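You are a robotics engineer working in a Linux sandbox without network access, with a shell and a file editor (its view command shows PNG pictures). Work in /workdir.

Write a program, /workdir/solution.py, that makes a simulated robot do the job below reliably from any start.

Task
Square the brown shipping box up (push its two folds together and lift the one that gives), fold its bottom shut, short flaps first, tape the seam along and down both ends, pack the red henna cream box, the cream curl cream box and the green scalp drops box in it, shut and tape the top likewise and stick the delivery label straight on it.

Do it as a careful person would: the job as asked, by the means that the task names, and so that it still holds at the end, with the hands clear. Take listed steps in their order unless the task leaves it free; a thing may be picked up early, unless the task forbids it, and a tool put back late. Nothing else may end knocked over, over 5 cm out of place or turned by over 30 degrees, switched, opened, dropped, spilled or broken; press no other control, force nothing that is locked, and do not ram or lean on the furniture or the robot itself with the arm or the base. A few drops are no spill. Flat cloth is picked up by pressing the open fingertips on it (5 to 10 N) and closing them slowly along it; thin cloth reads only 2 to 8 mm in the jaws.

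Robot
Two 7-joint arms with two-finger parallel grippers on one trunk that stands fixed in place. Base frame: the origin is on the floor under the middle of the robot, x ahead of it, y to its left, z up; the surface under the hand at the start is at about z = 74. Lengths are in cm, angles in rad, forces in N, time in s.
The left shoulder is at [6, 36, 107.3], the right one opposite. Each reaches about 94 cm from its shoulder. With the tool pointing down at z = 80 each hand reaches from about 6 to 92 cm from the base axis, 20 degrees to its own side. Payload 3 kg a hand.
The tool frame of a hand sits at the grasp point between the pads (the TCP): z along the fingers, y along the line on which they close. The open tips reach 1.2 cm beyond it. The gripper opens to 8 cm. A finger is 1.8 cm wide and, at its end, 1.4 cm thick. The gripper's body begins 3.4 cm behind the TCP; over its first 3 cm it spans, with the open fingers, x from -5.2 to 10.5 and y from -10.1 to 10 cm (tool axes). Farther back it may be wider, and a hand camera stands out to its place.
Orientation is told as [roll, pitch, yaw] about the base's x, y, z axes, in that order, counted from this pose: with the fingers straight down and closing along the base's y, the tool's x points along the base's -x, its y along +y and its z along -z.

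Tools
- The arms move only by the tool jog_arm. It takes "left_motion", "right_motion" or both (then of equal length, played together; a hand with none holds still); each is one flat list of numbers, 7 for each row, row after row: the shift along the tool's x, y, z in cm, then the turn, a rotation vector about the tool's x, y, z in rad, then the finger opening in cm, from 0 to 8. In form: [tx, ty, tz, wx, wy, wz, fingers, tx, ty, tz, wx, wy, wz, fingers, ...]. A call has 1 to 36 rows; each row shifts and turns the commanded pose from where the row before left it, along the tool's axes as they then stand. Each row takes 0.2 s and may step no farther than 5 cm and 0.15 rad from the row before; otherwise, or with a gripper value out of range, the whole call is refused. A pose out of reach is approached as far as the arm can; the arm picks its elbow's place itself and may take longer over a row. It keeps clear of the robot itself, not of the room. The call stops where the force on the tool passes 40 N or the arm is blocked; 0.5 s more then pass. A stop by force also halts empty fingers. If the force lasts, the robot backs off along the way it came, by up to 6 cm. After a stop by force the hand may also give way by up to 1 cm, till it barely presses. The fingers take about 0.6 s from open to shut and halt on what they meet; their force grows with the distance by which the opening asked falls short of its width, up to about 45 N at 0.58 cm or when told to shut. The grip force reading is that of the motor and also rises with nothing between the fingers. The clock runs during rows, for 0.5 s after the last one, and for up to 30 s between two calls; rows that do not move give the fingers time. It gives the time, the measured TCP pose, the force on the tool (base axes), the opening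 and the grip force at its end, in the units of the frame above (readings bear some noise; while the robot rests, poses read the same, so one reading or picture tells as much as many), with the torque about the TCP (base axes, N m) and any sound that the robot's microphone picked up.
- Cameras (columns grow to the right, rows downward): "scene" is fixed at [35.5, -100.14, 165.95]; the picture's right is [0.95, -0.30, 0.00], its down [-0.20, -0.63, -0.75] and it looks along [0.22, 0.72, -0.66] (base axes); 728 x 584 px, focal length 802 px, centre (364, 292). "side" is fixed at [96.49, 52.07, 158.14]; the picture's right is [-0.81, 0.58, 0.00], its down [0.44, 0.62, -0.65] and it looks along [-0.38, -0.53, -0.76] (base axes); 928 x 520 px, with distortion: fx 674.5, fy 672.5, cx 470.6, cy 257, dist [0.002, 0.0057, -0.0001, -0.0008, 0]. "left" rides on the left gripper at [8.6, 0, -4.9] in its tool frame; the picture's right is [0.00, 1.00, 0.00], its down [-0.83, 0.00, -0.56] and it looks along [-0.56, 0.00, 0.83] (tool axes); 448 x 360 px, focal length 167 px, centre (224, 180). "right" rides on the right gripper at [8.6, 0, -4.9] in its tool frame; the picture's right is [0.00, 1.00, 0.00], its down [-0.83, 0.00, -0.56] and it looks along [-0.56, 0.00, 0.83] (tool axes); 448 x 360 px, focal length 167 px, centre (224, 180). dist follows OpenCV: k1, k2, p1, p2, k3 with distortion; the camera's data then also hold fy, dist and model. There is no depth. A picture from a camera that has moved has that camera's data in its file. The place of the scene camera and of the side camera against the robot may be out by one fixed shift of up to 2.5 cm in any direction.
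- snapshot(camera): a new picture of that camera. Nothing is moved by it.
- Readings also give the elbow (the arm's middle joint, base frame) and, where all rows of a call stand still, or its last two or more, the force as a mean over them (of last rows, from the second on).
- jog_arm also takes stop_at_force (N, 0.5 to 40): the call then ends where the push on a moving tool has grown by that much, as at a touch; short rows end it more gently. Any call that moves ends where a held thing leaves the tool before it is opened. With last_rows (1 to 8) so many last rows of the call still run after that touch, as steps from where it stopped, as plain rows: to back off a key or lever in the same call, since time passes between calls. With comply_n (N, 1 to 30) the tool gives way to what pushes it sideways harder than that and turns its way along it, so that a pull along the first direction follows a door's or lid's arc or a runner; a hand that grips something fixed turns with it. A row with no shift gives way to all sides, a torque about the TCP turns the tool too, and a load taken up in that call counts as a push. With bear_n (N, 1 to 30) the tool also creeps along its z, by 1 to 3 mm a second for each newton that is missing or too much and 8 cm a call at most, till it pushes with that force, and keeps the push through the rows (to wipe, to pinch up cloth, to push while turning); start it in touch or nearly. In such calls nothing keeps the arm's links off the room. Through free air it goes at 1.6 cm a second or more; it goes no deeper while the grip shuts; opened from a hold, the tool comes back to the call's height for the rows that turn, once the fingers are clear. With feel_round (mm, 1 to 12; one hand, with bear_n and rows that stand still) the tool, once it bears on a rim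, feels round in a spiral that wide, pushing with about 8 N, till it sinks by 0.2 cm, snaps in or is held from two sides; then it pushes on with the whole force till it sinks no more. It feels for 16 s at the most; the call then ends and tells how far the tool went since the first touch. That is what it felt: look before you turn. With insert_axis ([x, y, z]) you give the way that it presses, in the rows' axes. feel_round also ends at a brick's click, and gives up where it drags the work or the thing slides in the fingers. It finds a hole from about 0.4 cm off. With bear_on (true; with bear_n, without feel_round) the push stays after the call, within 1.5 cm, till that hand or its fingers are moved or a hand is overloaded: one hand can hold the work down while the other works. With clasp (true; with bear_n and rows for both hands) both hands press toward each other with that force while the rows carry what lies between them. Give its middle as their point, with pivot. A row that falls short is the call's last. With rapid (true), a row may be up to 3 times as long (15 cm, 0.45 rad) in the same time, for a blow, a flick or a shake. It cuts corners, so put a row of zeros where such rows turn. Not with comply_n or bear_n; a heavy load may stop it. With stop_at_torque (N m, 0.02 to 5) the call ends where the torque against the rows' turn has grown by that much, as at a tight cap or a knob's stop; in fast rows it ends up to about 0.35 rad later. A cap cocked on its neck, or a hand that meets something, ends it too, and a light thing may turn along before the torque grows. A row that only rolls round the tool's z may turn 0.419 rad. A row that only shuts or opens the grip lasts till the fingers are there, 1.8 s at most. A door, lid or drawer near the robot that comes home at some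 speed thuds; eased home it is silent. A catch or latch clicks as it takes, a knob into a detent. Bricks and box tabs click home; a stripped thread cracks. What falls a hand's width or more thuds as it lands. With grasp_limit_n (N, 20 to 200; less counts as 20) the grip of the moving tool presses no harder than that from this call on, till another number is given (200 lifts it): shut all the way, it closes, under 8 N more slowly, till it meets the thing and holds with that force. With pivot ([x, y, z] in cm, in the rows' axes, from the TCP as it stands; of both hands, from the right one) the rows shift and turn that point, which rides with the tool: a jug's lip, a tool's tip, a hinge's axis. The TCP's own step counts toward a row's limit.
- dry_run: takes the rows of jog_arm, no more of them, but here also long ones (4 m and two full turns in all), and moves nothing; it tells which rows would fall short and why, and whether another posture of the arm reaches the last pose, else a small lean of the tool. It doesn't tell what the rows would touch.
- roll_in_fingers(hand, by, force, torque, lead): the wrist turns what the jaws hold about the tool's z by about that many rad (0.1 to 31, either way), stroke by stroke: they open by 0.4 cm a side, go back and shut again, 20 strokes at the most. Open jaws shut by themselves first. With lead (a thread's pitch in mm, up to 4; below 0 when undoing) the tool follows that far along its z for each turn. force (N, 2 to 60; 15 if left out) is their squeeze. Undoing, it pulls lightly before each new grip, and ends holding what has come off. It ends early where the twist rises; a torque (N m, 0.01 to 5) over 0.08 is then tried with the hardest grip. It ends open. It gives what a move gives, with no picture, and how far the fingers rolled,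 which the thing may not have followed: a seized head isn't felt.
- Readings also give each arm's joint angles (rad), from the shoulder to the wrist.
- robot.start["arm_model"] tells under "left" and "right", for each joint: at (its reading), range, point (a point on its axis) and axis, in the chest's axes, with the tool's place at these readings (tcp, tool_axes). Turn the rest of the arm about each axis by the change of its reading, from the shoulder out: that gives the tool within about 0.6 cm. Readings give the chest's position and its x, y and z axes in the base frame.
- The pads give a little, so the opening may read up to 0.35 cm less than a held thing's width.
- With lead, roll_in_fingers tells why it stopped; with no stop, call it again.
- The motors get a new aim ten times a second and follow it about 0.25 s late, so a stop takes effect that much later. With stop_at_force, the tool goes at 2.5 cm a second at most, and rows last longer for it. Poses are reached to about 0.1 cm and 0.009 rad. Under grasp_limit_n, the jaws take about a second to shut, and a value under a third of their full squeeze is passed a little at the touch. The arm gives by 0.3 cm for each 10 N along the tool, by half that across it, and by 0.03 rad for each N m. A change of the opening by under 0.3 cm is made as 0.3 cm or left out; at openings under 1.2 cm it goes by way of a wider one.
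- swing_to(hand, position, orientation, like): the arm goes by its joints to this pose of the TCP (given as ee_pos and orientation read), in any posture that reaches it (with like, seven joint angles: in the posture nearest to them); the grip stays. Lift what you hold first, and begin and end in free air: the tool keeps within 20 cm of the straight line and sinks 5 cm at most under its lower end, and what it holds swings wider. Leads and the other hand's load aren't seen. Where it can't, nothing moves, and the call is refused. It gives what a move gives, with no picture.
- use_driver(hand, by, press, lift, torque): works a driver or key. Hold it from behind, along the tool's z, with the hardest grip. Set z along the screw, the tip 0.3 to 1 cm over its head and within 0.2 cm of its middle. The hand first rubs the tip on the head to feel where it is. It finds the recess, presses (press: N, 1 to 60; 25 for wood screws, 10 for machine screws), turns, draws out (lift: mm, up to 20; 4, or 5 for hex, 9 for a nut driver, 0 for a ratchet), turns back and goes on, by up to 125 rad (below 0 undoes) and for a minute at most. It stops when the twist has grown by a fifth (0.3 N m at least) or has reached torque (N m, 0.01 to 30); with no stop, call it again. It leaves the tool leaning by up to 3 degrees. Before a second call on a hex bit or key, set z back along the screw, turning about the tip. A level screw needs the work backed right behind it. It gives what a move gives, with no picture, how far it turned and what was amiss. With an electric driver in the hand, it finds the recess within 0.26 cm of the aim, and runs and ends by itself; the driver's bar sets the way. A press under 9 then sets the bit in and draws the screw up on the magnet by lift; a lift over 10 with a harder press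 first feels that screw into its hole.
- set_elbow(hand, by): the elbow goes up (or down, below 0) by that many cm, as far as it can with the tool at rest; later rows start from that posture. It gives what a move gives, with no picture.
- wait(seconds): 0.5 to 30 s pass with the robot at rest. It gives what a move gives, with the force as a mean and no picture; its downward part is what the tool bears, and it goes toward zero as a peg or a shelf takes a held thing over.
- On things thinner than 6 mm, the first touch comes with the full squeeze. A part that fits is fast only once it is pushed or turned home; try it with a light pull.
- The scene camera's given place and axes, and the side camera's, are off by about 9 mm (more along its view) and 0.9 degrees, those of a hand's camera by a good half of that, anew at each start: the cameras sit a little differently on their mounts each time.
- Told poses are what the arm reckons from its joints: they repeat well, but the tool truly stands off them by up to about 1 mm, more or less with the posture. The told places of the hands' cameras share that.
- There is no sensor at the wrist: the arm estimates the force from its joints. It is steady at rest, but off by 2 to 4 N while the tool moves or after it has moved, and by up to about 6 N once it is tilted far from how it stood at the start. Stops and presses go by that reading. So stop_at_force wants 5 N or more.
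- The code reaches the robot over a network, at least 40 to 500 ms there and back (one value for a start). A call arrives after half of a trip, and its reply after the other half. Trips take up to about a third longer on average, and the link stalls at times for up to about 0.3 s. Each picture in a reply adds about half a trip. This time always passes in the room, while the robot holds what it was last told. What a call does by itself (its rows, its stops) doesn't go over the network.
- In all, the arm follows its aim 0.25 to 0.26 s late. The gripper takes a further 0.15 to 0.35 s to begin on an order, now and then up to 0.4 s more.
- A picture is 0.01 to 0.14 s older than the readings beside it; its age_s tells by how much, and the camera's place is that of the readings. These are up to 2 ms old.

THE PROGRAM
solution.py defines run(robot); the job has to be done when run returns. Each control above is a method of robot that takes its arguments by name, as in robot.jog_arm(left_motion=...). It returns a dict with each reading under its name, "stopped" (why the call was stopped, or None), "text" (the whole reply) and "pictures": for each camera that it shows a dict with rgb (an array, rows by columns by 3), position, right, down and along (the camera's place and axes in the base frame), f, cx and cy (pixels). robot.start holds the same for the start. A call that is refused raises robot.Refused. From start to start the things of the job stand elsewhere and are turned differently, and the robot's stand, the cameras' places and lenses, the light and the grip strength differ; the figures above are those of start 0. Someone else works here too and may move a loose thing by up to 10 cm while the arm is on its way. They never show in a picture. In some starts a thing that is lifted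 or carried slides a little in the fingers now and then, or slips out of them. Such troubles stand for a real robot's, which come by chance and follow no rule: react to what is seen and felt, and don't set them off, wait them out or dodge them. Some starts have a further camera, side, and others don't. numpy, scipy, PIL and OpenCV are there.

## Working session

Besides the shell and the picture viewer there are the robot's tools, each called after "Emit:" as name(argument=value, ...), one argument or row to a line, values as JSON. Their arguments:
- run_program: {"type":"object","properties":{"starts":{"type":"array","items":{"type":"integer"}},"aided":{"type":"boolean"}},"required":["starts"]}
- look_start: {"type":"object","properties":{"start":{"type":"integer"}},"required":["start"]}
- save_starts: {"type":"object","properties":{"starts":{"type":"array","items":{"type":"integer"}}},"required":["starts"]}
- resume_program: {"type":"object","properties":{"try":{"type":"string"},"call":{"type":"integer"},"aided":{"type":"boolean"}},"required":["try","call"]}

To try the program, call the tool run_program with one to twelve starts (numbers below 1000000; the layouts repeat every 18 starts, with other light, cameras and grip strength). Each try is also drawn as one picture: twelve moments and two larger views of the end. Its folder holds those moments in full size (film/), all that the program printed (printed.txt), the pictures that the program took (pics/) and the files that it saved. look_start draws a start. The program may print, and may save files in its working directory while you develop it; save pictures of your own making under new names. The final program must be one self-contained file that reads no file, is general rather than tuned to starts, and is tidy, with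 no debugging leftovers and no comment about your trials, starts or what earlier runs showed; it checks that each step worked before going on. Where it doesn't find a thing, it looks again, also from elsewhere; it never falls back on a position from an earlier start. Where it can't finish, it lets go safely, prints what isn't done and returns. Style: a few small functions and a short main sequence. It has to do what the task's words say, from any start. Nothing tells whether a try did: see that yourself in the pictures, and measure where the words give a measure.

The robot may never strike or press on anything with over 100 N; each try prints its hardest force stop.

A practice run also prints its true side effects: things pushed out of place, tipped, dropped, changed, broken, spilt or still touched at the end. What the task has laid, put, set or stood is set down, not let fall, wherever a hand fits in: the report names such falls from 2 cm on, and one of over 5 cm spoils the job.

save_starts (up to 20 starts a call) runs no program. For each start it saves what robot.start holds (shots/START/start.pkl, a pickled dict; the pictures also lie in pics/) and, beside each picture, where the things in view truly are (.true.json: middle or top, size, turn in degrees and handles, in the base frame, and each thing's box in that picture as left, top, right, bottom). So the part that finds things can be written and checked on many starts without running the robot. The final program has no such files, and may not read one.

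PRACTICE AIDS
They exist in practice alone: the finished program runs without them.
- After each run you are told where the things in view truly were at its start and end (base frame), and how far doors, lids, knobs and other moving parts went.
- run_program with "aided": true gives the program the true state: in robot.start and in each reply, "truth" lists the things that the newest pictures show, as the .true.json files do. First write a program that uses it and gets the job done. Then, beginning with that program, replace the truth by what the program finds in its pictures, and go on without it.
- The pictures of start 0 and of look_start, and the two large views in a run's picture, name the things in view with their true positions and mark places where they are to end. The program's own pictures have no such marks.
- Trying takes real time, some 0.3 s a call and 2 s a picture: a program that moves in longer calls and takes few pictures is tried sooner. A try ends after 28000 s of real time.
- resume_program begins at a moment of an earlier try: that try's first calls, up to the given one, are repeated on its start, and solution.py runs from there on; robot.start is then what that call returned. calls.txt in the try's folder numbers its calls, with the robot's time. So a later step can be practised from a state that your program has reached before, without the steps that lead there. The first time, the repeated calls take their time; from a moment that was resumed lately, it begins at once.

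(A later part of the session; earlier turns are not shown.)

```bash
cd /workdir; cat src/a_base.py src/b_motion.py
```

```text
"""Squares up a shipping box, tapes its bottom, packs three cartons, tapes its top and labels it.

Lengths are in cm, angles in degrees, forces in N. Things are found with the two hand cameras.
"""
import itertools
import re
from contextlib import suppress

import cv2
import numpy as np
from numpy.linalg import norm
from scipy.ndimage import distance_transform_edt, map_coordinates
from scipy.optimize import least_squares
from scipy.spatial.transform import Rotation

HANDS = ("left", "right")
SIDE = {"left": 1, "right": -1}
SHOULDER = {"left": (6, 36), "right": (6, -36)}
HOME = {"left": np.array([48., 25, 108]), "right": np.array([48., -48, 108])}
WRIST = {"left": -75, "right": 53}      # the middle of the range of yaws with the fingers down
TABLE = 74.0
CAMERA = (8.6, 0, -4.9)                 # in the tool frame
END, WALL = 12.2, 8.68                  # from the middle of the box to its end walls and long walls
UPRIGHT, ON_FLAPS = 84.25, 92.65        # the height of the box's rim
CARTONS = {"green": (11.0, 3.8, 3.6), "cream": (13.0, 4.6, 3.8), "red": (14.0, 5.2, 3.6)}


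class Trouble(Exception):
    """A step did not work."""


# ---------------------------------------------------------------- geometry

def vec(*values):
    return np.array(values, float)


def sin(angle):
    return np.sin(np.radians(angle))


def cos(angle):
    return np.cos(np.radians(angle))


def rot(rotvec):
    return Rotation.from_rotvec(rotvec).as_matrix()


def spin(before, after):
    return Rotation.from_matrix(before.T @ after).as_rotvec()


def rx(angle):
    return rot([np.radians(angle), 0, 0])


def ry(angle):
    return rot([0, np.radians(angle), 0])


def rz(angle):
    return rot([0, 0, np.radians(angle)])


def down(yaw=0):
    """Tool axes with the fingers down. At yaw 0 they close along y and the camera looks toward +x."""
    return rz(yaw) @ np.diag([-1., 1, -1])


def wrap(angle, around=0, period=360):
    return (angle - around + period / 2) % period - period / 2 + around


def block(xs, ys, zs):
    return np.array(list(itertools.product(xs, ys, zs)), float)


class Frame:
    """A level frame. Calling it turns a tool pose given in it into a waypoint."""

    def __init__(self, x, y, yaw, z=0.):
        self.origin, self.yaw, self.axes = vec(x, y, z), yaw, rz(yaw)

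    def __call__(self, x, y, z, axes=None, gap=None):
        return self.world(vec(x, y, z)), None if axes is None else self.axes @ axes, gap

    def tip(self, point, axes, part, gap=None):
        """The waypoint that brings a part of the tool to a point."""
        return self(*(vec(*point) - axes @ vec(*part)), axes, gap)

    def world(self, points):
        return self.origin + np.asarray(points) @ self.axes.T

    def local(self, points):
        return (np.asarray(points) - self.origin) @ self.axes


# ---------------------------------------------------------------- moving and looking

def grip(gap):
    return None, None, gap


def interpolate(aims, routes, step, turn):
    """Cuts routes that are played together into poses at most step cm and turn degrees apart."""
    poses = []
    for waypoints in itertools.zip_longest(*routes.values(), fillvalue=grip(None)):
        ends = {hand: [old if new is None else new for old, new in zip(aims[hand], waypoint)]
                for hand, waypoint in zip(routes, waypoints)}
        moves = {hand: (ends[hand][0] - aims[hand][0], spin(aims[hand][1], ends[hand][1])) for hand in routes}
        count = int(max(max(norm(shift) / step, np.degrees(norm(twist)) / turn) for shift, twist in moves.values()) + .999) or 1
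        poses += [{hand: (aims[hand][0] + t * shift, aims[hand][1] @ rot(t * twist), ends[hand][2])
                   for hand, (shift, twist) in moves.items()} for t in np.arange(1, count + 1) / count]
        aims = ends
    return poses


class Bot:
    """The robot, and what it has learnt of the room. A waypoint is (position, axes, gap); None keeps a value."""

    def __init__(self, robot):
        self.robot, self.reply = robot, robot.start
        self.aim = {hand: (*self.pose(hand), 8.) for hand in HANDS}
        self.holding, self.attempt, self.sounds = None, 0, []
        self.colour, self.mount = {}, {hand: np.zeros(6) for hand in HANDS}
        self.place, self.rim, self.depth = {}, None, 0
        self.work = self.zone = self.table = self.room = None

    def read(self, hand, what):
        return np.array(self.reply[f"{hand}_{what}"], float)

    def pose(self, hand):
        return self.read(hand, "ee_pos"), Rotation.from_euler("xyz", self.read(hand, "orientation")).as_matrix() @ down()

    def take_pose(self, *hands):
        """Goes on from where the hands are, after the robot has changed their aim by itself."""
        for hand in hands:
            self.aim[hand] = (*self.pose(hand), self.aim[hand][2])

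    def go(self, left=(), right=(), step=4., turn=8.5, **options):
        """Moves through the waypoints. Tells whether a touch (stop_at_force) ended the move."""
        routes = {hand: route for hand, route in zip(HANDS, (left, right)) if route}
        poses = interpolate(self.aim, routes, step, turn)
        while poses:
            rows = {hand + "_motion": [] for hand in routes}
            for pose in poses[:36]:
                for hand, (position, axes, gap) in pose.items():
                    before, turned, _ = self.aim[hand]
                    rows[hand + "_motion"] += map(float, (*(position - before) @ turned, *spin(turned, axes), gap))
                self.aim.update(pose)
            self.reply = self.robot.jog_arm(**rows, **options)
            stop, text = self.reply["stopped"] or "", self.reply["text"]
            self.sounds += re.findall(r"\w+", " ".join(re.findall("heard: (.*)", text)))
            missed = max(norm(self.pose(hand)[0] - self.aim[hand][0]) for hand in routes)
            self.take_pose(*(HANDS if stop else routes if "out of reach" in text else ()))
            if "held thing" in stop and not self.holding:
                poses = poses[min(int(re.search(r"row (\d+)", text).group(1)), len(poses)) - 1:]
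            elif "held thing" in stop:
                lost, self.holding = self.holding, None
                raise Trouble(f"the {lost} slipped out of the hand")
            elif stop and ("stop_at_force" not in options or "its limit" in stop):
                raise Trouble(stop)
            elif stop:
                return True
            elif "out of reach" in text and missed > 2:
                raise Trouble("a pose is out of reach")
            else:
                poses = poses[36:]
            poses = interpolate(self.aim, {hand: [pose[hand] for pose in poses] for hand in routes}, step + .3, turn + .05)
        return False

    def both(self, waypoint, values, **options):
        """Moves the hands as a pair: waypoint takes the hand's side and one of the values."""
        return self.go(*[[waypoint(SIDE[hand], *value) for value in values] for hand in HANDS], **options)

    def above(self, hand, position, yaw, gap=None):
        """A route to a pose with the fingers down that turns the wrist within its range."""
        here, axes, _ = self.aim[hand]
        now = wrap(np.degrees(np.arctan2(-axes[1, 0], -axes[0, 0])), WRIST[hand])
        return [((here + position) / 2, down((now + yaw) / 2), gap), (position, down(yaw), gap)]

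    def raised(self, hand, height):
        return vec(*self.aim[hand][0][:2], max(height, self.aim[hand][0][2])), None, None

    def swing(self, hand, position, axes, like):
        orientation = Rotation.from_matrix(axes @ down()).as_euler("xyz")
        self.reply = self.robot.swing_to(hand=hand, position=position.tolist(), orientation=orientation.tolist(), like=like)
        self.take_pose(hand)
        if self.reply["stopped"]:
            raise Trouble(self.reply["stopped"])

    def home(self, *hands):
        for hand in hands:
            self.swing(hand, HOME[hand], down(), [.2, 0, 0, 2.2, 0, .9, .1])

    def wait(self, seconds):
        self.reply = self.robot.wait(seconds=seconds)

    def picture(self, hand):
        position, axes = self.pose(hand)
        return {**self.robot.snapshot(camera=hand)["pictures"][hand], "fingertips": position + axes @ (1, 0, 1.2)}

    def look(self, *hands):
        return [View(hand, self.picture(hand), self.colour[hand], self.mount[hand]) for hand in hands]
```

```bash
cd /workdir; cat src/c_vision.py src/d_plan.py
```

```text
# ---------------------------------------------------------------- vision

# Ranges of log(red / green), log(blue / green) and log(green), all relative to the table's colour.
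COLOURS = {"table": ((-.08, .08), (-.12, .09), (-1.2, 1)), "card": ((.25, .5), (-.42, -.08), (-2, 1)),
           "red": ((.33, 9), (-.07, 1), (-2, 1)), "cream": ((.16, .29), (-.08, .075), (-.1, 2)),
           "green": ((-9, -.1), (-9, 0), (-1.2, 1)), "white": ((.1, .22), (.085, .25), (.1, 2)),
           "tape": ((.33, 1), (-2, -.42), (-2, 1)), "handle": ((.45, 9), (-.2, 9), (-9, 9))}
CELL, CORNER = .5, vec(15, -95)         # the map of the table
GRID = np.stack(np.meshgrid(*[c + CELL * np.arange(n) for c, n in zip(CORNER, (190, 320))], indexing="ij"), -1)


def table_colour(pictures):
    pixels = np.vstack([p["rgb"][:220:3, ::3].reshape(-1, 3) for p in pictures]) + 4.
    greenish = (pixels[:, 1] > 1.02 * pixels[:, 0]) & (pixels[:, 1] > pixels[:, 2]) & (pixels[:, 1] > 50)
    return np.median(pixels[greenish], 0)


class View:
    """A hand camera's picture. mount is the camera's error of place and axes, shared by its views."""

    def __init__(self, hand, picture, table, mount):
        self.hand, self.mount = hand, mount
        self.place = vec(*picture["position"])
        self.axes = Rotation.from_matrix(np.c_[picture["right"], picture["down"], picture["along"]]).as_matrix()
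        self.focal, self.centre = vec(picture["f"], picture.get("fy", picture["f"])), vec(picture["cx"], picture["cy"])
        image = picture["rgb"].astype(np.float32)
        if picture.get("dist") is not None:
            image = cv2.undistort(image, np.r_[np.c_[np.diag(self.focal), self.centre], [[0, 0, 1]]], vec(*picture["dist"]))
        self.rgb = (cv2.GaussianBlur(image, (0, 0), .7) + 4) / table.astype(np.float32)
        self.limit = vec(image.shape[1], self.project(picture["fingertips"])[1]) - 4

    def mask(self, colour):
        red, green, blue = np.log(self.rgb).transpose(2, 0, 1)
        tests = zip((red - green, blue - green, green), COLOURS[colour])
        return np.all([(low < value) & (value < high) for value, (low, high) in tests], 0).astype(np.float32)

    def contrast(self, colour):
        """A picture in which a thing of that colour is brighter than what lies round it."""
        warmth = self.rgb[..., 0] - self.rgb[..., 1]
        return {"green": -warmth, "white": self.rgb[..., 2] - .3}.get(colour, warmth)

    def project(self, points, mount=None):
        mount = self.mount if mount is None else mount
        local = ((points - self.place) @ self.axes - mount[:3]) @ rot(np.radians(mount[3:]))
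        return self.centre - .5 + self.focal * local[..., :2] / np.maximum(local[..., 2:], .5)

    def shows(self, pixels):
        """Which of the pixels lie in the picture, above the fingers."""
        return ((pixels > 3) & (pixels < self.limit)).all(-1)


def sample(image, pixels):
    return map_coordinates(image, [pixels[..., 1], pixels[..., 0]], order=1, mode="nearest")


def share(views, colour, points):
    """For each point, the share of the views of it that show the colour there, and their number."""
    hits, count = np.zeros((2, *points.shape[:-1]))
    for view in views:
        pixels = view.project(points)
        seen = view.shows(pixels)
        hits += seen * sample(view.mask(colour), pixels)
        count += seen
    return hits / np.maximum(count, 1), count


def level(z):
    return np.dstack([GRID, np.full(GRID.shape[:2], z)])


def search(views, layers, yaws, near=None):
    """The best place and yaw on the table for a pattern of (colour, height, weight of x and y) layers."""
    maps = [share(views, colour, level(z))[0].astype(np.float32) for colour, z, _ in layers]
    offsets = np.stack(np.meshgrid(*[CELL * np.arange(-56, 57)] * 2, indexing="ij"), -1)
    best = (-np.inf,)
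    for yaw in yaws:
        kernels = [weight(*np.moveaxis(offsets @ rz(yaw)[:2, :2], -1, 0)).astype(np.float32) for _, _, weight in layers]
        score = sum(cv2.filter2D(m, -1, k / k[k > 0].sum(), borderType=cv2.BORDER_CONSTANT) for m, k in zip(maps, kernels))
        if near is not None:
            score[norm(GRID - near[:2], axis=-1) > 16] = 0
        cell = np.unravel_index(score.argmax(), score.shape)
        best = max(best, (score[cell] / len(layers), *GRID[cell], yaw))
    return vec(*best[1:]), best[0]


def patch(length, width, centre=(0, 0), rim=2.5):
    """A weight that is 1 on a rectangle and negative round it."""
    def weight(x, y):
        outside = np.maximum(abs(x - centre[0]) - length / 2, abs(y - centre[1]) - width / 2)
        return np.where(outside < 0, 1, -.5 * (outside < rim))
    return weight


def outline(view, parts):
    """Points along the silhouette of convex parts: corner numbers, the share between them, and the normals."""
    pixels, first = view.project(np.vstack(parts)), np.cumsum([0] + [len(part) for part in parts])
    hulls = [a + cv2.convexHull(pixels[a:b].astype(np.float32), returnPoints=False)[:, 0] for a, b in zip(first, first[1:])]
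    rows = []
    for hull in hulls:
        for i, j in zip(hull, np.roll(hull, -1)):
            length = norm(pixels[j] - pixels[i])
            if 1 < length < 2000:
                normal = (pixels[j] - pixels[i])[::-1] * (1, -1) / length
                rows += [(i, j, t, *normal) for t in np.linspace(0, 1, 3 + int(min(length / 5, 60)))[1:-1]]
    rows = np.reshape(rows, (-1, 5))
    at = view.project(between(parts, rows))
    keep = view.shows(at)
    for hull in hulls:
        corners, edges = pixels[hull], pixels[np.roll(hull, -1)] - pixels[hull]
        offsets = (at + .3 * rows[:, 3:])[:, None] - corners
        keep &= (offsets[..., 0] * edges[:, 1] - offsets[..., 1] * edges[:, 0] > 0).any(1)
    return rows[keep]


def between(parts, rows):
    corners = np.vstack(parts)
    return corners[rows[:, 0].astype(int)] * (1 - rows[:, 2:3]) + corners[rows[:, 1].astype(int)] * rows[:, 2:3]


def find_edges(view, colour, parts, reach):
    """Looks across the silhouette for the thing's edge. Gives the rows with one, its pixels, and the rows' number."""
    rows = outline(view, parts)
    at, steps = view.project(between(parts, rows)), np.arange(-reach - 1.5, reach + 1.6, .5)
    profile = sample(view.contrast(colour), at[:, None] + steps[:, None] * rows[:, None, 3:])
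    drop = profile[:, :-6] - profile[:, 6:]
    inner, each = (drop - .5 * abs(profile[:, 6:]))[:, 1:-1], np.arange(len(rows))
    peak = inner.argmax(1) + 1
    before, top, after = (drop[each, peak + k] for k in (-1, 0, 1))
    found = (inner.max(1) > .025) & (2 * top > before + after)
    shift = steps[peak + 3] + .5 * np.clip((after - before) / np.maximum(4 * top - 2 * before - 2 * after, 1e-6), -2, 2)
    return rows[found], (at + shift[:, None] * rows[:, 3:])[found], len(rows)


def fit(views, models, guesses, reaches=(9, 5, 3, 2), calibrate=False):
    """Fits models (colour, shape function) to their edges in the views.

    Gives their parameters and the share of each outline that lies on an edge. With calibrate
    the cameras' mounts are fitted too.
    """
    cuts = np.cumsum([len(guess) for guess in guesses])
    mounts = {view.hand: view.mount for view in views}
    start = np.concatenate([*guesses, *(mounts.values() if calibrate else ())])
    firmness = np.concatenate([np.where(np.arange(len(guess)) < 2, 1, .2) for guess in guesses] + [np.ones(len(start) - cuts[-1])])

    def errors(values):
        *poses, rest = np.split(values, cuts)
        trial = dict(zip(mounts, rest.reshape(-1, 6)))
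        shapes = [shape(pose) for (_, shape), pose in zip(models, poses)]
        return [((view.project(between(shapes[n], rows), trial.get(view.hand)) - pixels) * rows[:, 3:]).sum(1)
                for n, view, rows, pixels, _ in edges]

    def residuals(values, scale):
        error = np.concatenate(errors(values)) / scale
        return np.r_[scale * np.sign(error) * np.sqrt(np.log1p(error ** 2)), firmness * (values - start)]

    values = start
    for reach in reaches:
        poses = np.split(values, cuts)[:-1]
        edges = [(n, view, *find_edges(view, colour, shape(poses[n]), reach))
                 for n, (colour, shape) in enumerate(models) for view in views]
        values = start + least_squares(lambda step: residuals(start + step, reach / 4), values - start, method="lm",
                                       x_scale=1., max_nfev=15 * len(start)).x
        for mount, new in zip(mounts.values(), values[cuts[-1]:].reshape(-1, 6)):
            mount[:] = new
    good, total = np.zeros((2, len(models)))
    for (n, *_, count), error in zip(edges, errors(values)):
        good[n] += (abs(error) < 1.5).sum()
        total[n] += count
    return np.split(values, cuts)[:-1], good / np.maximum(total, 25)


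# ---------------------------------------------------------------- the things

def rigid(colour, *parts):
    return colour, lambda pose: [Frame(*pose, TABLE).world(part) for part in parts]


def disc(x, y, radius, zs):
    return np.array([rz(a) @ vec(radius, 0, z) + (x, y, 0) for a in range(0, 360, 15) for z in zs])


def carton_block(name):
    length, width, height = CARTONS[name]
    return block((-length / 2, length / 2), (-width / 2, width / 2), (0, height))


# The flat box has x toward the fold that gives and y toward its top flaps. The gun's origin is where it is
# gripped, with x toward its roller. The label has x toward the end that lies on the feeder.
ROLL = disc(8.92, 2.65, 5.33, (.5, 5.55))
HANDLE = np.vstack([block((-9.8, 2.8), (-.95, .95), (1.6, 4.25)), block((-9.3, 2.8), (-.45, .45), (1.1, 4.75))])
LABEL = block((-5.7, 5.7), (-3.8, 3.8), (0,))
MODELS = {name: rigid(name, carton_block(name)) for name in CARTONS}
MODELS["flat"] = rigid("card", block((-20.5, 3.5), (-13.6, 13.6), (0, .35)), block((-3.5, 20.5), (-13.6, 13.6), (1.05, 1.4)),
                       block((-20.5, -3.5), (-13.15, 13.15), (.45, .8)), block((3.5, 20.5), (-13.15, 13.15), (.3, .65)))
MODELS["label"] = rigid("white", LABEL + (0, 0, 7.5))
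MODELS["gun"] = rigid("red", ROLL, HANDLE)
PATTERNS = {name: ([(name, TABLE + size[2], patch(*size[:2]))], range(-90, 90, 10)) for name, size in CARTONS.items()}
PATTERNS["flat"] = [("card", TABLE + 1, patch(41, 27.2))], range(-180, 0, 4)
PATTERNS["label"] = [("white", TABLE + 7.5, patch(11.4, 7.6, rim=2))], range(-90, 90, 10)
PATTERNS["gun"] = [("red", TABLE + 4.4, patch(12, 2.4, (-3.8, 0), 2)), ("red", TABLE + 5.5, patch(6, 6, (8.9, 2.6), 2)),
                   ("tape", TABLE + 4.5, lambda x, y: 1. * (abs(np.hypot(x - 8.9, y - 2.6) - 4.6) < 1))], range(-180, 180, 8)


def box_parts(skew, flaps, lower_flaps):
    """The walls and the flaps, from the middle of the rim. The upper flaps are those at -x, +x, -y and +y."""
    along, across, up = vec(1, 0, 0), rz(-skew)[:, 1], vec(0, 0, 1)
    parts = [np.vstack([block((-x, x), (-y, y), (-10.1, -.1)) for x, y in ((12, 8.72), (12.22, 8.1))]) @ [along, across, up]]
    hinges = [(-END * along - up / 4, -across, 7.9), (END * along - up / 4, across, 7.9),
              (-WALL * across, along, 11.6), (WALL * across, -along, 11.6)]
    for (middle, axis, half), angle in zip(hinges, flaps):
        flap, axes = block((-half, half), (-.17, .17), (0, 8.5)), [axis, np.cross(up, axis), up]
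        parts += [middle + flap @ rx(angle) @ axes] + [(middle + flap @ axes) * (1, 1, -1) - 10.1 * up] * lower_flaps
    return parts


def fit_box(views, rim, pose):
    """Finds the box near a pose: x, y, yaw, skew and the upper flaps' angles. With no rim it lies on its side."""
    def shape(pose):
        parts = box_parts(pose[3], pose[4:], rim != UPRIGHT)
        if rim:
            return [Frame(*pose[:3], rim).world(part) for part in parts]
        return [Frame(*pose[:3], TABLE + .25 + WALL * cos(pose[3])).world((part + (0, 0, 5.05)) @ rx(-90)) for part in parts]

    layers = ([("card", z, patch(24.6, 17.6)) for z in (TABLE + 1, rim - 1)] if rim else
              [("card", TABLE + .5 + WALL * cos(pose[3]) * (1 + k), patch(24.6, 27, (k * WALL * sin(pose[3]), 0))) for k in (-1, 1)])
    place, _ = search(views, layers, pose[2] + np.arange(-40, 41, 8), pose)
    (rough,), _ = fit(views, [("card", shape)], [np.r_[place, pose[3:]]], (16, 9, 5))
    (pose,), (quality,) = fit(views, [("card", shape)], [np.r_[rough[:4], pose[4:]]])
    return quality, pose


def orient_flat(views, pose):
    """Turns the flat box's pose by half a turn if the dark slots between its flaps lie the other way."""
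    def brightness(x):
        ratios = []
        for view in views:
            lines = block((-12, -10, -8, 8, 10, 12), x + np.arange(-2, 2.1, .25), (1,))[:, [1, 0, 2]].reshape(6, -1, 3)
            pixels = view.project(Frame(*pose, TABLE).world(lines))
            values = sample(view.rgb[..., 1], pixels)[view.shows(pixels).all(1)]
            ratios += [line.min() / np.median(line) for line in values]
        return np.median(ratios or [.8])
    return turned(pose, wrap(pose[2] + 180 * (brightness(3.5) < brightness(-3.5)), -90))


# ---------------------------------------------------------------- planning where things go

# Footprints are lists of rectangles (x from, x to, y from, y to), each in the frame of its thing.
FLAT = [(-20.5, 20.5, -13.6, 13.6)]
GUN = [(-10, 3, -1.2, 1.2), (3, 14.5, -4.7, 8), (14.5, 21, -4.7, 1)]
FEEDER = [(-3.4, 8.6, -5.9, 5.9), (-5.7, -3.4, -3.8, 3.8)]
LABEL_HAND = [(-23, -5.7, -5, 5)]
GRIP_OFFSET = 2.65                      # a carton is held this far off its middle, so that the hand fits in the box
CARTON_HAND = [(-.8, 7.8, -10.2, 10.2), (-7.9, -.8, -3, 3)]
SQUARING_HANDS = [(-29.2, 26.3, -10.2, 10.2), (-36.5, 33.5, -2.5, 2.5)]
SQUARING_FINGERS = [(-27.5, 24, -4.5, 4.5)]
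BOX = [(-12.4, 12.4, -8.9, 8.9)]
FLIPPING = [(-14.5, 14.5, -22, 22), (-18, 18, -9, 9)]
TAPING = [(-20, 20.5, -4, 4), (-11, 11, -17, 17), (-13, 13, -9, 9)]
FOLD_YAW, TAPE_YAW, PACK_YAW = -25, 30, -19


def carton_print(name, fingers=False):
    length, width, _ = CARTONS[name]
    return [(GRIP_OFFSET - 1, GRIP_OFFSET + 1, -width / 2 - 2.3, width / 2 + 2.3) if fingers
            else (-length / 2, length / 2, -width / 2, width / 2)]


def covered(pose, footprint):
    """The cells of the map under a footprint."""
    x, y, _ = np.moveaxis(Frame(*pose).local(level(0)), -1, 0)
    return np.any([(a < x) & (x < b) & (c < y) & (y < d) for a, b, c, d in footprint], 0)


def clearance(taken):
    """A map of the distance from the cells that are taken, negative within them."""
    return CELL * (distance_transform_edt(~taken) - distance_transform_edt(taken))


def crowding(room, poses, footprint, margin):
    """How far a footprint at each of the poses comes within the margin of what a clearance map shows."""
    points = np.concatenate([(np.linspace(a, b, int((b - a) / 2.5) + 2)[:, None]
                              + 1j * np.linspace(c, d, int((d - c) / 2.5) + 2)).ravel() for a, b, c, d in footprint])
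    at = (poses[..., :2] - CORNER) @ [[1], [1j]] + np.exp(1j * np.radians(poses[..., 2:])) * points
    return np.maximum(margin - map_coordinates(room, [at.real / CELL, at.imag / CELL], order=1, mode="nearest").min(-1), 0)


def turned(poses, yaw):
    return poses * (1, 1, 0) + (0, 0, yaw)


def overreach(hand, poses, least, most):
    distance = norm(poses[..., :2] - SHOULDER[hand], axis=-1)
    return np.maximum(np.maximum(least - distance, distance - most), 0)


def map_room(bot, views):
    """Maps how far each place is from an obstacle (room), and from that or the table's edge (table)."""
    part, count = share(views, "table", level(TABLE))
    loose = np.any([covered(bot.place["flat"], FLAT)] + [covered(bot.place[n], carton_print(n)) for n in CARTONS], 0)
    free = (part * count > np.minimum(count / 2, 1.5)) | (clearance(loose) < 1.5)
    free = cv2.morphologyEx(free.astype(np.uint8), cv2.MORPH_CLOSE, np.ones((11, 11))) > 0
    fixed = covered(bot.place["gun"], GUN) | covered(bot.place["label"], FEEDER)
    bot.table, bot.room = clearance(fixed | ~free), clearance(fixed | ~free & (GRID[..., 0] > 62))


def choose_work_place(bot):
    """Where the box is to stand, and at which yaw it is to be turned over."""
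    poses = block(range(47, 58), range(-23, -7), (PACK_YAW, -8, 4))
    cost = (crowding(bot.room, poses, FLIPPING, 2) + crowding(bot.room, turned(poses, TAPE_YAW), TAPING, 2)
            + crowding(bot.table, poses, [(-14, 14, -9, 9)], 1) + overreach("left", poses, 0, 71.5) / 2)
    return poses[(10 * cost + norm((poses - (54, -14, PACK_YAW)) * (1, .7, .2), axis=1)).argmin()]


def choose_label_place(bot):
    """Where the shut box leaves room for the hand that takes the label."""
    poses = block(range(46, 58), range(-28, -9), range(-40, -14, 5))
    room = np.minimum(bot.table, clearance(covered(bot.place["label"], LABEL_HAND)))
    cost = crowding(room, poses, BOX, 2.5) + crowding(bot.room, poses, [(-11, 11, -17, 17)], 2)
    return poses[(10 * cost + norm((poses - turned(bot.work, -25)) * (1, 1, .2), axis=1)).argmin()]


def choose_flat_path(bot):
    """The poses through which the flat box is slid to where both hands have room to square it up."""
    start = bot.place["flat"]
    goals = block(range(49, 64), range(-30, -6), range(-105, -79, 5))
    wrists = goals[:, :2] + 37.6 * np.c_[cos(goals[:, 2] - 100), sin(goals[:, 2] - 100)]    # of the hand that stands it up
    cost = crowding(bot.table, goals, FLAT, 1) + crowding(bot.room, goals, SQUARING_HANDS, 1.5) + overreach("right", wrists, 15.5, 99)
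    goal = goals[(10 * cost + norm((goals - (58, -23, -95)) * (1, .5, .15), axis=1)).argmin()]
    stops = block(range(42, 70, 2), range(-40, -7, 2), np.linspace(start[2], goal[2], 5))
    paths = np.concatenate([np.linspace(start, stops, 8, axis=1), np.linspace(stops, goal, 8, axis=1)[:, 1:]], 1)
    cost = crowding(bot.room, paths, FLAT, 2.5) ** 2 + crowding(bot.table, paths, FLAT, -7) ** 2
    length = norm(np.diff(paths, axis=1) * (1, 1, .3), axis=2).sum(1)
    return paths[(10 * cost.sum(1) + length).argmin()]


def work_zone(bot, path):
    """The cells that have to be free of cartons."""
    prints = [(pose, FLAT) for pose in path] + [(path[-1], SQUARING_FINGERS), (bot.work, FLIPPING),
                                                (turned(bot.work, TAPE_YAW), TAPING)]
    return np.any([covered(*item) for item in prints], 0)


def neighbours(bot, name, flat=True):
    """A clearance map of the other things that lie loose on the table."""
    prints = {"box": BOX, **{other: carton_print(other) for other in CARTONS}, **({"flat": FLAT} if flat else {})}
    others = [covered(bot.place[other][:3], prints[other]) for other in prints if other != name and other in bot.place]
    return clearance(np.any(others, 0))


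def grasp_cost(bot, name, poses, margin=0):
    """How badly the left hand fits round a carton at poses whose yaw is the hand's."""
    return (crowding(bot.room, poses, CARTON_HAND, margin + .6)
            + crowding(neighbours(bot, name, False), poses, carton_print(name, True), margin)
            + np.maximum(abs(poses[:, 2] - WRIST["left"]) - 125, 0) / 5 + overreach("left", poses, 37, 78))


def choose_grasp(bot, name):
    """The carton's pose with the yaw that the hand is to take, and whether the hand fits there."""
    poses = np.array([turned(bot.place[name], wrap(bot.place[name][2] + half, WRIST["left"])) for half in (0, 180)])
    cost = grasp_cost(bot, name, poses)
    best = (cost + abs(poses[:, 2] - WRIST["left"]) / 1000).argmin()
    return poses[best], cost[best] < .3


def choose_nudge(bot, name):
    """A short slide that takes a carton to where the hand fits round it."""
    start, shifts = bot.place[name], block(range(-12, 13), range(-12, 13), (0,))
    paths = np.linspace(start, start + shifts, 8, axis=1)
    cost = (crowding(np.minimum(bot.table, neighbours(bot, name)), paths, carton_print(name), .5).sum(1)
            + grasp_cost(bot, name, choose_grasp(bot, name)[0] + shifts, 1.5))
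    return paths[(5 * cost + norm(shifts, axis=1)).argmin()]


def choose_parking(bot, name, zone):
    """A place for a carton outside the work zone."""
    poses, footprint = block(np.arange(34, 76, 1.5), np.arange(4, 48, 1.5), range(-150, 1, 30)), carton_print(name)
    cost = (crowding(bot.table, poses, footprint, 3) + crowding(clearance(zone), poses, footprint, 2.5)
            + crowding(neighbours(bot, name), poses, footprint, 4) + grasp_cost(bot, name, poses, 1))
    return poses[(20 * cost + norm((poses - (52, 18, -90)) * (1, 1, .05), axis=1)).argmin()]
```

```bash
cd /workdir; cat src/e_steps.py
```

```text
# ---------------------------------------------------------------- finding things

SURVEY = [((48, 25, 108, 0), (48, -48, 108, 0)), ((54, 12, 101, 80), (60, -30, 101, -80)), ((62, 3, 106, 0), (62, -40, 106, 0)),
          ((60, 12, 100, -90), (60, -42, 100, 90)), ((56, 8, 98, -170), (58, -33, 98, 170))]


def tour(bot, lift):
    """Pictures of the table from a round of poses, as (hand, picture)."""
    pictures = []
    for poses in SURVEY:
        bot.go(*[bot.above(hand, vec(x, y, z + lift), yaw, 8) for hand, (x, y, z, yaw) in zip(HANDS, poses)], step=4.5)
        pictures += [(hand, bot.picture(hand)) for hand in HANDS]
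    return pictures


def guess(views, name, near=None):
    """A rough pose of a thing. Trouble if nothing looks like it."""
    pose, score = search(views, *PATTERNS[name], near)
    if score < .25:
        raise Trouble(f"the {name} was not found")
    return orient_flat(views, pose) if name == "flat" else pose


def survey(bot):
    """Finds everything on the table, calibrates the hand cameras on it and chooses where to work."""
    pictures = tour(bot, 4 * bot.attempt)
    bot.colour = {hand: table_colour([picture for side, picture in pictures if side == hand]) for hand in HANDS}
    views = [View(hand, picture, bot.colour[hand], bot.mount[hand]) for hand, picture in pictures]
    poses, qualities = fit(views, [MODELS[name] for name in PATTERNS], [guess(views, name) for name in PATTERNS], calibrate=True)
    if qualities.min() < .4:
        raise Trouble("not everything on the table was recognised")
    bot.place = dict(zip(PATTERNS, poses))
    map_room(bot, views)
    bot.work = choose_work_place(bot)


def find(bot, name, views):
    """Updates the place of a thing from new views. Tells by how much it has shifted."""
    before = bot.place[name]
    (pose,), (quality,) = fit(views, [MODELS[name]], [before])
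    if quality < .55:
        (pose,), (quality,) = fit(views, [MODELS[name]], [guess(views, name, before)], (16, 9, 5, 3, 2))
    if quality < .35:
        raise Trouble(f"the {name} is not where it was")
    bot.place[name] = pose
    return norm(pose[:2] - before[:2]) + abs(wrap(pose[2] - before[2], 0, 180)) / 10


def find_again(bot, names):
    """Looks for things all over the table."""
    views = [View(hand, picture, bot.colour[hand], bot.mount[hand]) for hand, picture in tour(bot, 6)]
    for name in names:
        bot.place[name] = guess(views, name)
        find(bot, name, views)


def watch(bot, centre, height):
    """Views of a place from both sides."""
    def watching(hand):
        position, yaw = vec(centre[0] - 3, centre[1] + 21.5 * SIDE[hand], height), -83 * SIDE[hand]
        return [bot.above(hand, position, yaw)[0], (position, rz(yaw) @ ry(-22) @ down(), 8)]

    bot.go(*[[bot.raised(hand, height - 4)] for hand in HANDS])
    bot.go(*map(watching, HANDS))
    return bot.look(*HANDS)


def find_box(bot, rims=None):
    """Measures the box, trying the heights of its rim that are possible. Gives the views."""
    pose, rims = bot.place["box"], rims or [bot.rim]
    for lift in (0, 5):
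        views = watch(bot, pose, (rims[-1] or ON_FLAPS) + 18.5 + lift)
        trials = [(rim, np.r_[pose[:6], angle, angle] if rim else np.r_[pose[:3], angle, pose[4:]])
                  for rim in rims for angle in ((0, 50, 90) if rim else (12, 40, 65, 87))]
        quality, pose, rim = max(((*fit_box(views, *trial), trial[0]) for trial in trials), key=lambda result: result[0])
        note(bot, "box", views, quality, pose, rim)
        if quality > .45:
            bot.place["box"], bot.rim = pose, rim
            return views
        pose = np.r_[pose[:2], bot.place["box"][2:]]
    raise Trouble("the box was not recognised")


def close_in(bot, name, stance, heights):
    """Comes down over a thing by stages and looks at each, starting anew if the thing has been moved.

    stance gives (position, yaw, gap) for each hand that is to work on the thing.
    """
    for _ in range(5):
        bot.go(**{hand: [bot.raised(hand, position[2] + heights[0])] for hand, (position, _, _) in stance().items()})
        for height in heights:
            routes = {hand: bot.above(hand, position + (0, 0, height), *rest) for hand, (position, *rest) in stance().items()}
            bot.go(**routes)
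            if find(bot, name, bot.look(*routes)) > 1.5:
                break
        else:
            return {hand: (position, down(yaw), gap) for hand, (position, yaw, gap) in stance().items()}
    raise Trouble(f"the {name} does not stay in its place")


# ---------------------------------------------------------------- making room

def slide(bot, hand, name, plan, spot, gap, force, heights):
    """Presses the fingertips on a spot of a thing and slides it through the poses that plan gives."""
    def pressing(pose, turn):
        return Frame(*pose, TABLE).world(spot) + (0, 0, 1.7), pose[2] + turn, gap

    middle = plan()[:, 2].mean()
    turn = wrap(middle + 90, WRIST[hand], 180) - middle
    over = close_in(bot, name, lambda: {hand: pressing(bot.place[name], turn)}, heights)[hand]
    bot.go(**{hand: [over]}, step=2)
    bot.go(**{hand: [(over[0] - (0, 0, 1.5), None, None)]}, step=.15, stop_at_force=5)
    path = plan()
    bot.go(**{hand: [grip(gap)] * 4}, bear_n=force)
    height = bot.aim[hand][0][2]
    route = [(vec(*position[:2], height), down(yaw), gap) for position, yaw, _ in (pressing(pose, turn) for pose in path)]
    bot.go(**{hand: route}, step=1.5, turn=5, bear_n=force)
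    bot.place[name] = path[-1]
    bot.go(**{hand: [bot.raised(hand, height + heights[0])]})
    bot.take_pose(hand)
    find(bot, name, bot.look(hand))


def holding_carton(name, pose, depth):
    """Where the left hand holds a carton at a pose, with its grasp point at a depth under the top."""
    return Frame(*pose, TABLE).world((GRIP_OFFSET, 0, CARTONS[name][2] - depth)), pose[2], CARTONS[name][1] + 1.7


def pick(bot, name, depth):
    """Takes a carton with the left hand and lifts it."""
    (_, width, height), bot.depth = CARTONS[name], depth
    bot.go(right=bot.above("right", HOME["right"], 0))
    for _ in range(3):
        if not choose_grasp(bot, name)[1]:
            slide(bot, "left", name, lambda: choose_nudge(bot, name), (0, 0, height), 4, 6, (14, 7))
        yaw = choose_grasp(bot, name)[0][2]
        grasp = close_in(bot, name, lambda: {"left": holding_carton(
            name, turned(bot.place[name], wrap(bot.place[name][2], yaw, 180)), depth)}, (16, 7.5))["left"]
        if choose_grasp(bot, name)[1]:
            break
    bot.go([(grasp[0] + (0, 0, depth + 2), *grasp[1:])], step=2.5)
    if bot.go([grasp], stop_at_force=7):
        raise Trouble(f"the fingers did not pass the {name} carton")
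    bot.go([grip(0)] * 3, grasp_limit_n=20)
    if abs(bot.read("left", "finger_gap") - width) > .6:
        raise Trouble(f"the {name} carton was not gripped")
    bot.holding = name
    bot.go([bot.raised("left", TABLE + 14)], step=2.5)


def release(bot, hand, gap):
    bot.holding = None
    bot.go(**{hand: [grip(gap)] * 3})


def set_aside(bot, name):
    """Sets the carton in the hand down where it is out of the way."""
    pose = choose_parking(bot, name, bot.zone)
    position, yaw, gap = holding_carton(name, pose, bot.depth)
    bot.go([bot.raised("left", bot.rim + 15 if bot.rim else TABLE + 12)], step=2.5)
    bot.go(bot.above("left", vec(*position[:2], bot.aim["left"][0][2]), yaw) + [(position + (0, 0, 2.5), None, None)], step=3)
    bot.go([(position, None, None)], stop_at_force=6)
    release(bot, "left", gap)
    bot.place[name] = pose
    bot.go([bot.raised("left", TABLE + 18)])
    find(bot, name, bot.look("left"))


def make_room(bot):
    """Sets the cartons that are in the way aside and slides the flat box to where it can be squared up."""
    if bot.attempt:
        find_again(bot, ["flat", *CARTONS])
    for _ in range(8):
        path = choose_flat_path(bot)
        bot.zone = work_zone(bot, path)
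        in_way = [name for name in CARTONS if crowding(clearance(bot.zone), bot.place[name], carton_print(name), .7)]
        if in_way:
            name = max(in_way, key=lambda name: bot.place[name][1] + 99 * choose_grasp(bot, name)[1])
            pick(bot, name, .9)
            set_aside(bot, name)
        elif norm((path[-1] - path[0]) * (1, 1, .3)) > 1.8:
            bot.go(bot.above("left", HOME["left"], 0))
            slide(bot, "right", "flat", lambda: choose_flat_path(bot), (3, 0, 1.4), 8, 12, (24, 14))
        else:
            return
    raise Trouble("the flat box could not be brought into place")


# ---------------------------------------------------------------- squaring up

PUSHES = [(0, 1.15), (8, 1.1), (14, .7), (20, .4), (30, .2), (40, .1), *[(angle, 0) for angle in range(50, 91, 10)]]


def square_up(bot):
    """Pushes the folds together, lifts the one that gives, and bends a short flap in to keep the box open."""
    def lying():
        if "flat" in bot.place:
            return Frame(*bot.place["flat"], TABLE), 0
        *pose, skew = bot.place["box"][:4]
        return Frame(*Frame(*pose).world((8.5 - WALL * sin(skew), 0, 0))[:2], pose[2], TABLE), 90 - skew

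    def pushing(side, angle, push, height=0):
        x, z = ((-20.5 + push - max(.8, 5.2 - (5 * cos(angle) - .3) / max(sin(angle), .1)), 1.5) if side > 0 else
                (4.35 + 17 * cos(angle) - push, max(1.5, .9 + 17 * sin(angle) - max(angle - 50, 0) / 40)))
        return lying()[0](x, 0, z + height, down(90 - 90 * side), 5)

    def bending(angle, back=0.):
        """The end of the left hand's body bends the flap."""
        return flat.tip(vec(-21.5 - back, -5.7, 6 + angle / 70) + rz(angle) @ (0, -6.5, 0), down(90 + angle / 2), (0, -10.1, 0))

    if "flat" in bot.place:
        close_in(bot, "flat", lambda: {hand: (pushing(SIDE[hand], 0, -1.2)[0], lying()[0].yaw + 90 - 90 * SIDE[hand], 5)
                                       for hand in HANDS}, (24, 16))
    else:
        find_box(bot)
        bot.both(pushing, [(lying()[1], -3, 22)])
    flat, opened = lying()
    bot.both(pushing, [(opened, -1.2)], step=1.5)
    bot.place.pop("flat", None)
    bot.place["box"] = vec(*flat.world((-8.5 + WALL * cos(opened), 0, 0))[:2], flat.yaw, 90 - opened, 0, 0, 0, 0)
    bot.both(pushing, [(opened, np.interp(opened, *zip(*PUSHES)))], step=.5)
    bot.both(pushing, [step for step in PUSHES if step[0] > opened], step=.8)
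    bot.place["box"] = vec(*flat.world((-8.5, 0, 0))[:2], flat.yaw, 12, 26, 0, 0, 0)
    bot.go(right=[flat(3.7, 0, 14.2)], step=.5)
    bot.go(right=[grip(5)] * 4, bear_n=14, bear_on=True)
    bot.go([flat(-29, 0, 2), flat(-33.5, 0, 10), flat(-34, -12.4, 10, down(90), 0), bending(0, 1.5)])
    bot.go([bending(angle) for angle in range(0, 71, 10)] + [grip(0)] * 5, step=.7)
    bot.go([bending(30, 1), bending(0, 2)], step=1.5)
    bot.go([flat(-34, -12, 27)], [flat(5.5, 0, 15.5), flat(10, 0, 27)], step=2)
    bot.take_pose("right")
    find_box(bot)
    if bot.place["box"][3] > 24:
        raise Trouble("the box did not stay open")


def stand_up(bot):
    """Takes the open box by a bottom flap and stands it on its top flaps."""
    def carrying(centre, yaw, height, pitch):
        return Frame(*centre, yaw, TABLE + height)(*rx(-pitch) @ vec(0, -11.55, rise), rx(90 - pitch) @ down())

    if bot.attempt:
        find_box(bot, (None, ON_FLAPS))
        if bot.rim:
            return
        if bot.place["box"][3] > 24:
            square_up(bot)
    middle, yaw, rise = bot.place["box"][:2], bot.place["box"][2], WALL * cos(bot.place["box"][3])
    top = Frame(*middle, yaw, TABLE + 2 * rise + .3)
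    bot.go(bot.above("left", top.world((-13, -15.5, 17)), yaw, 6), bot.above("right", HOME["right"], 0))
    bot.go([top(-14, -13.5, 12, rx(60) @ down()), top(-14, -16, 0, rx(90) @ down()), top(0, -16, 0)])
    bot.go([top(0, -11.55, 0)], step=2)
    bot.go([grip(0)] * 3, grasp_limit_n=200)
    if not .1 < bot.read("left", "finger_gap") < .7:
        release(bot, "left", 6)
        raise Trouble("the flap was not gripped")
    bot.holding = "box"
    upright = bot.work[:2] + ((rz(FOLD_YAW) - rz(yaw)) @ (0, rise, 0))[:2]
    bot.go([carrying(middle, yaw, 14.5, 12), carrying(.7 * middle + .3 * upright, yaw, 21, 45), carrying(upright, yaw, 22, 90),
            carrying(bot.work[:2], FOLD_YAW, 22, 90), carrying(bot.work[:2], FOLD_YAW, 16.5, 90)], step=2.5, turn=7)
    bot.go([carrying(bot.work[:2], FOLD_YAW, 13.4, 90)], stop_at_force=7)
    release(bot, "left", 3)
    bot.go([bot.raised("left", TABLE + 38)])
    bot.place["box"][:3], bot.rim = turned(bot.work, FOLD_YAW), ON_FLAPS
    find_box(bot)
```

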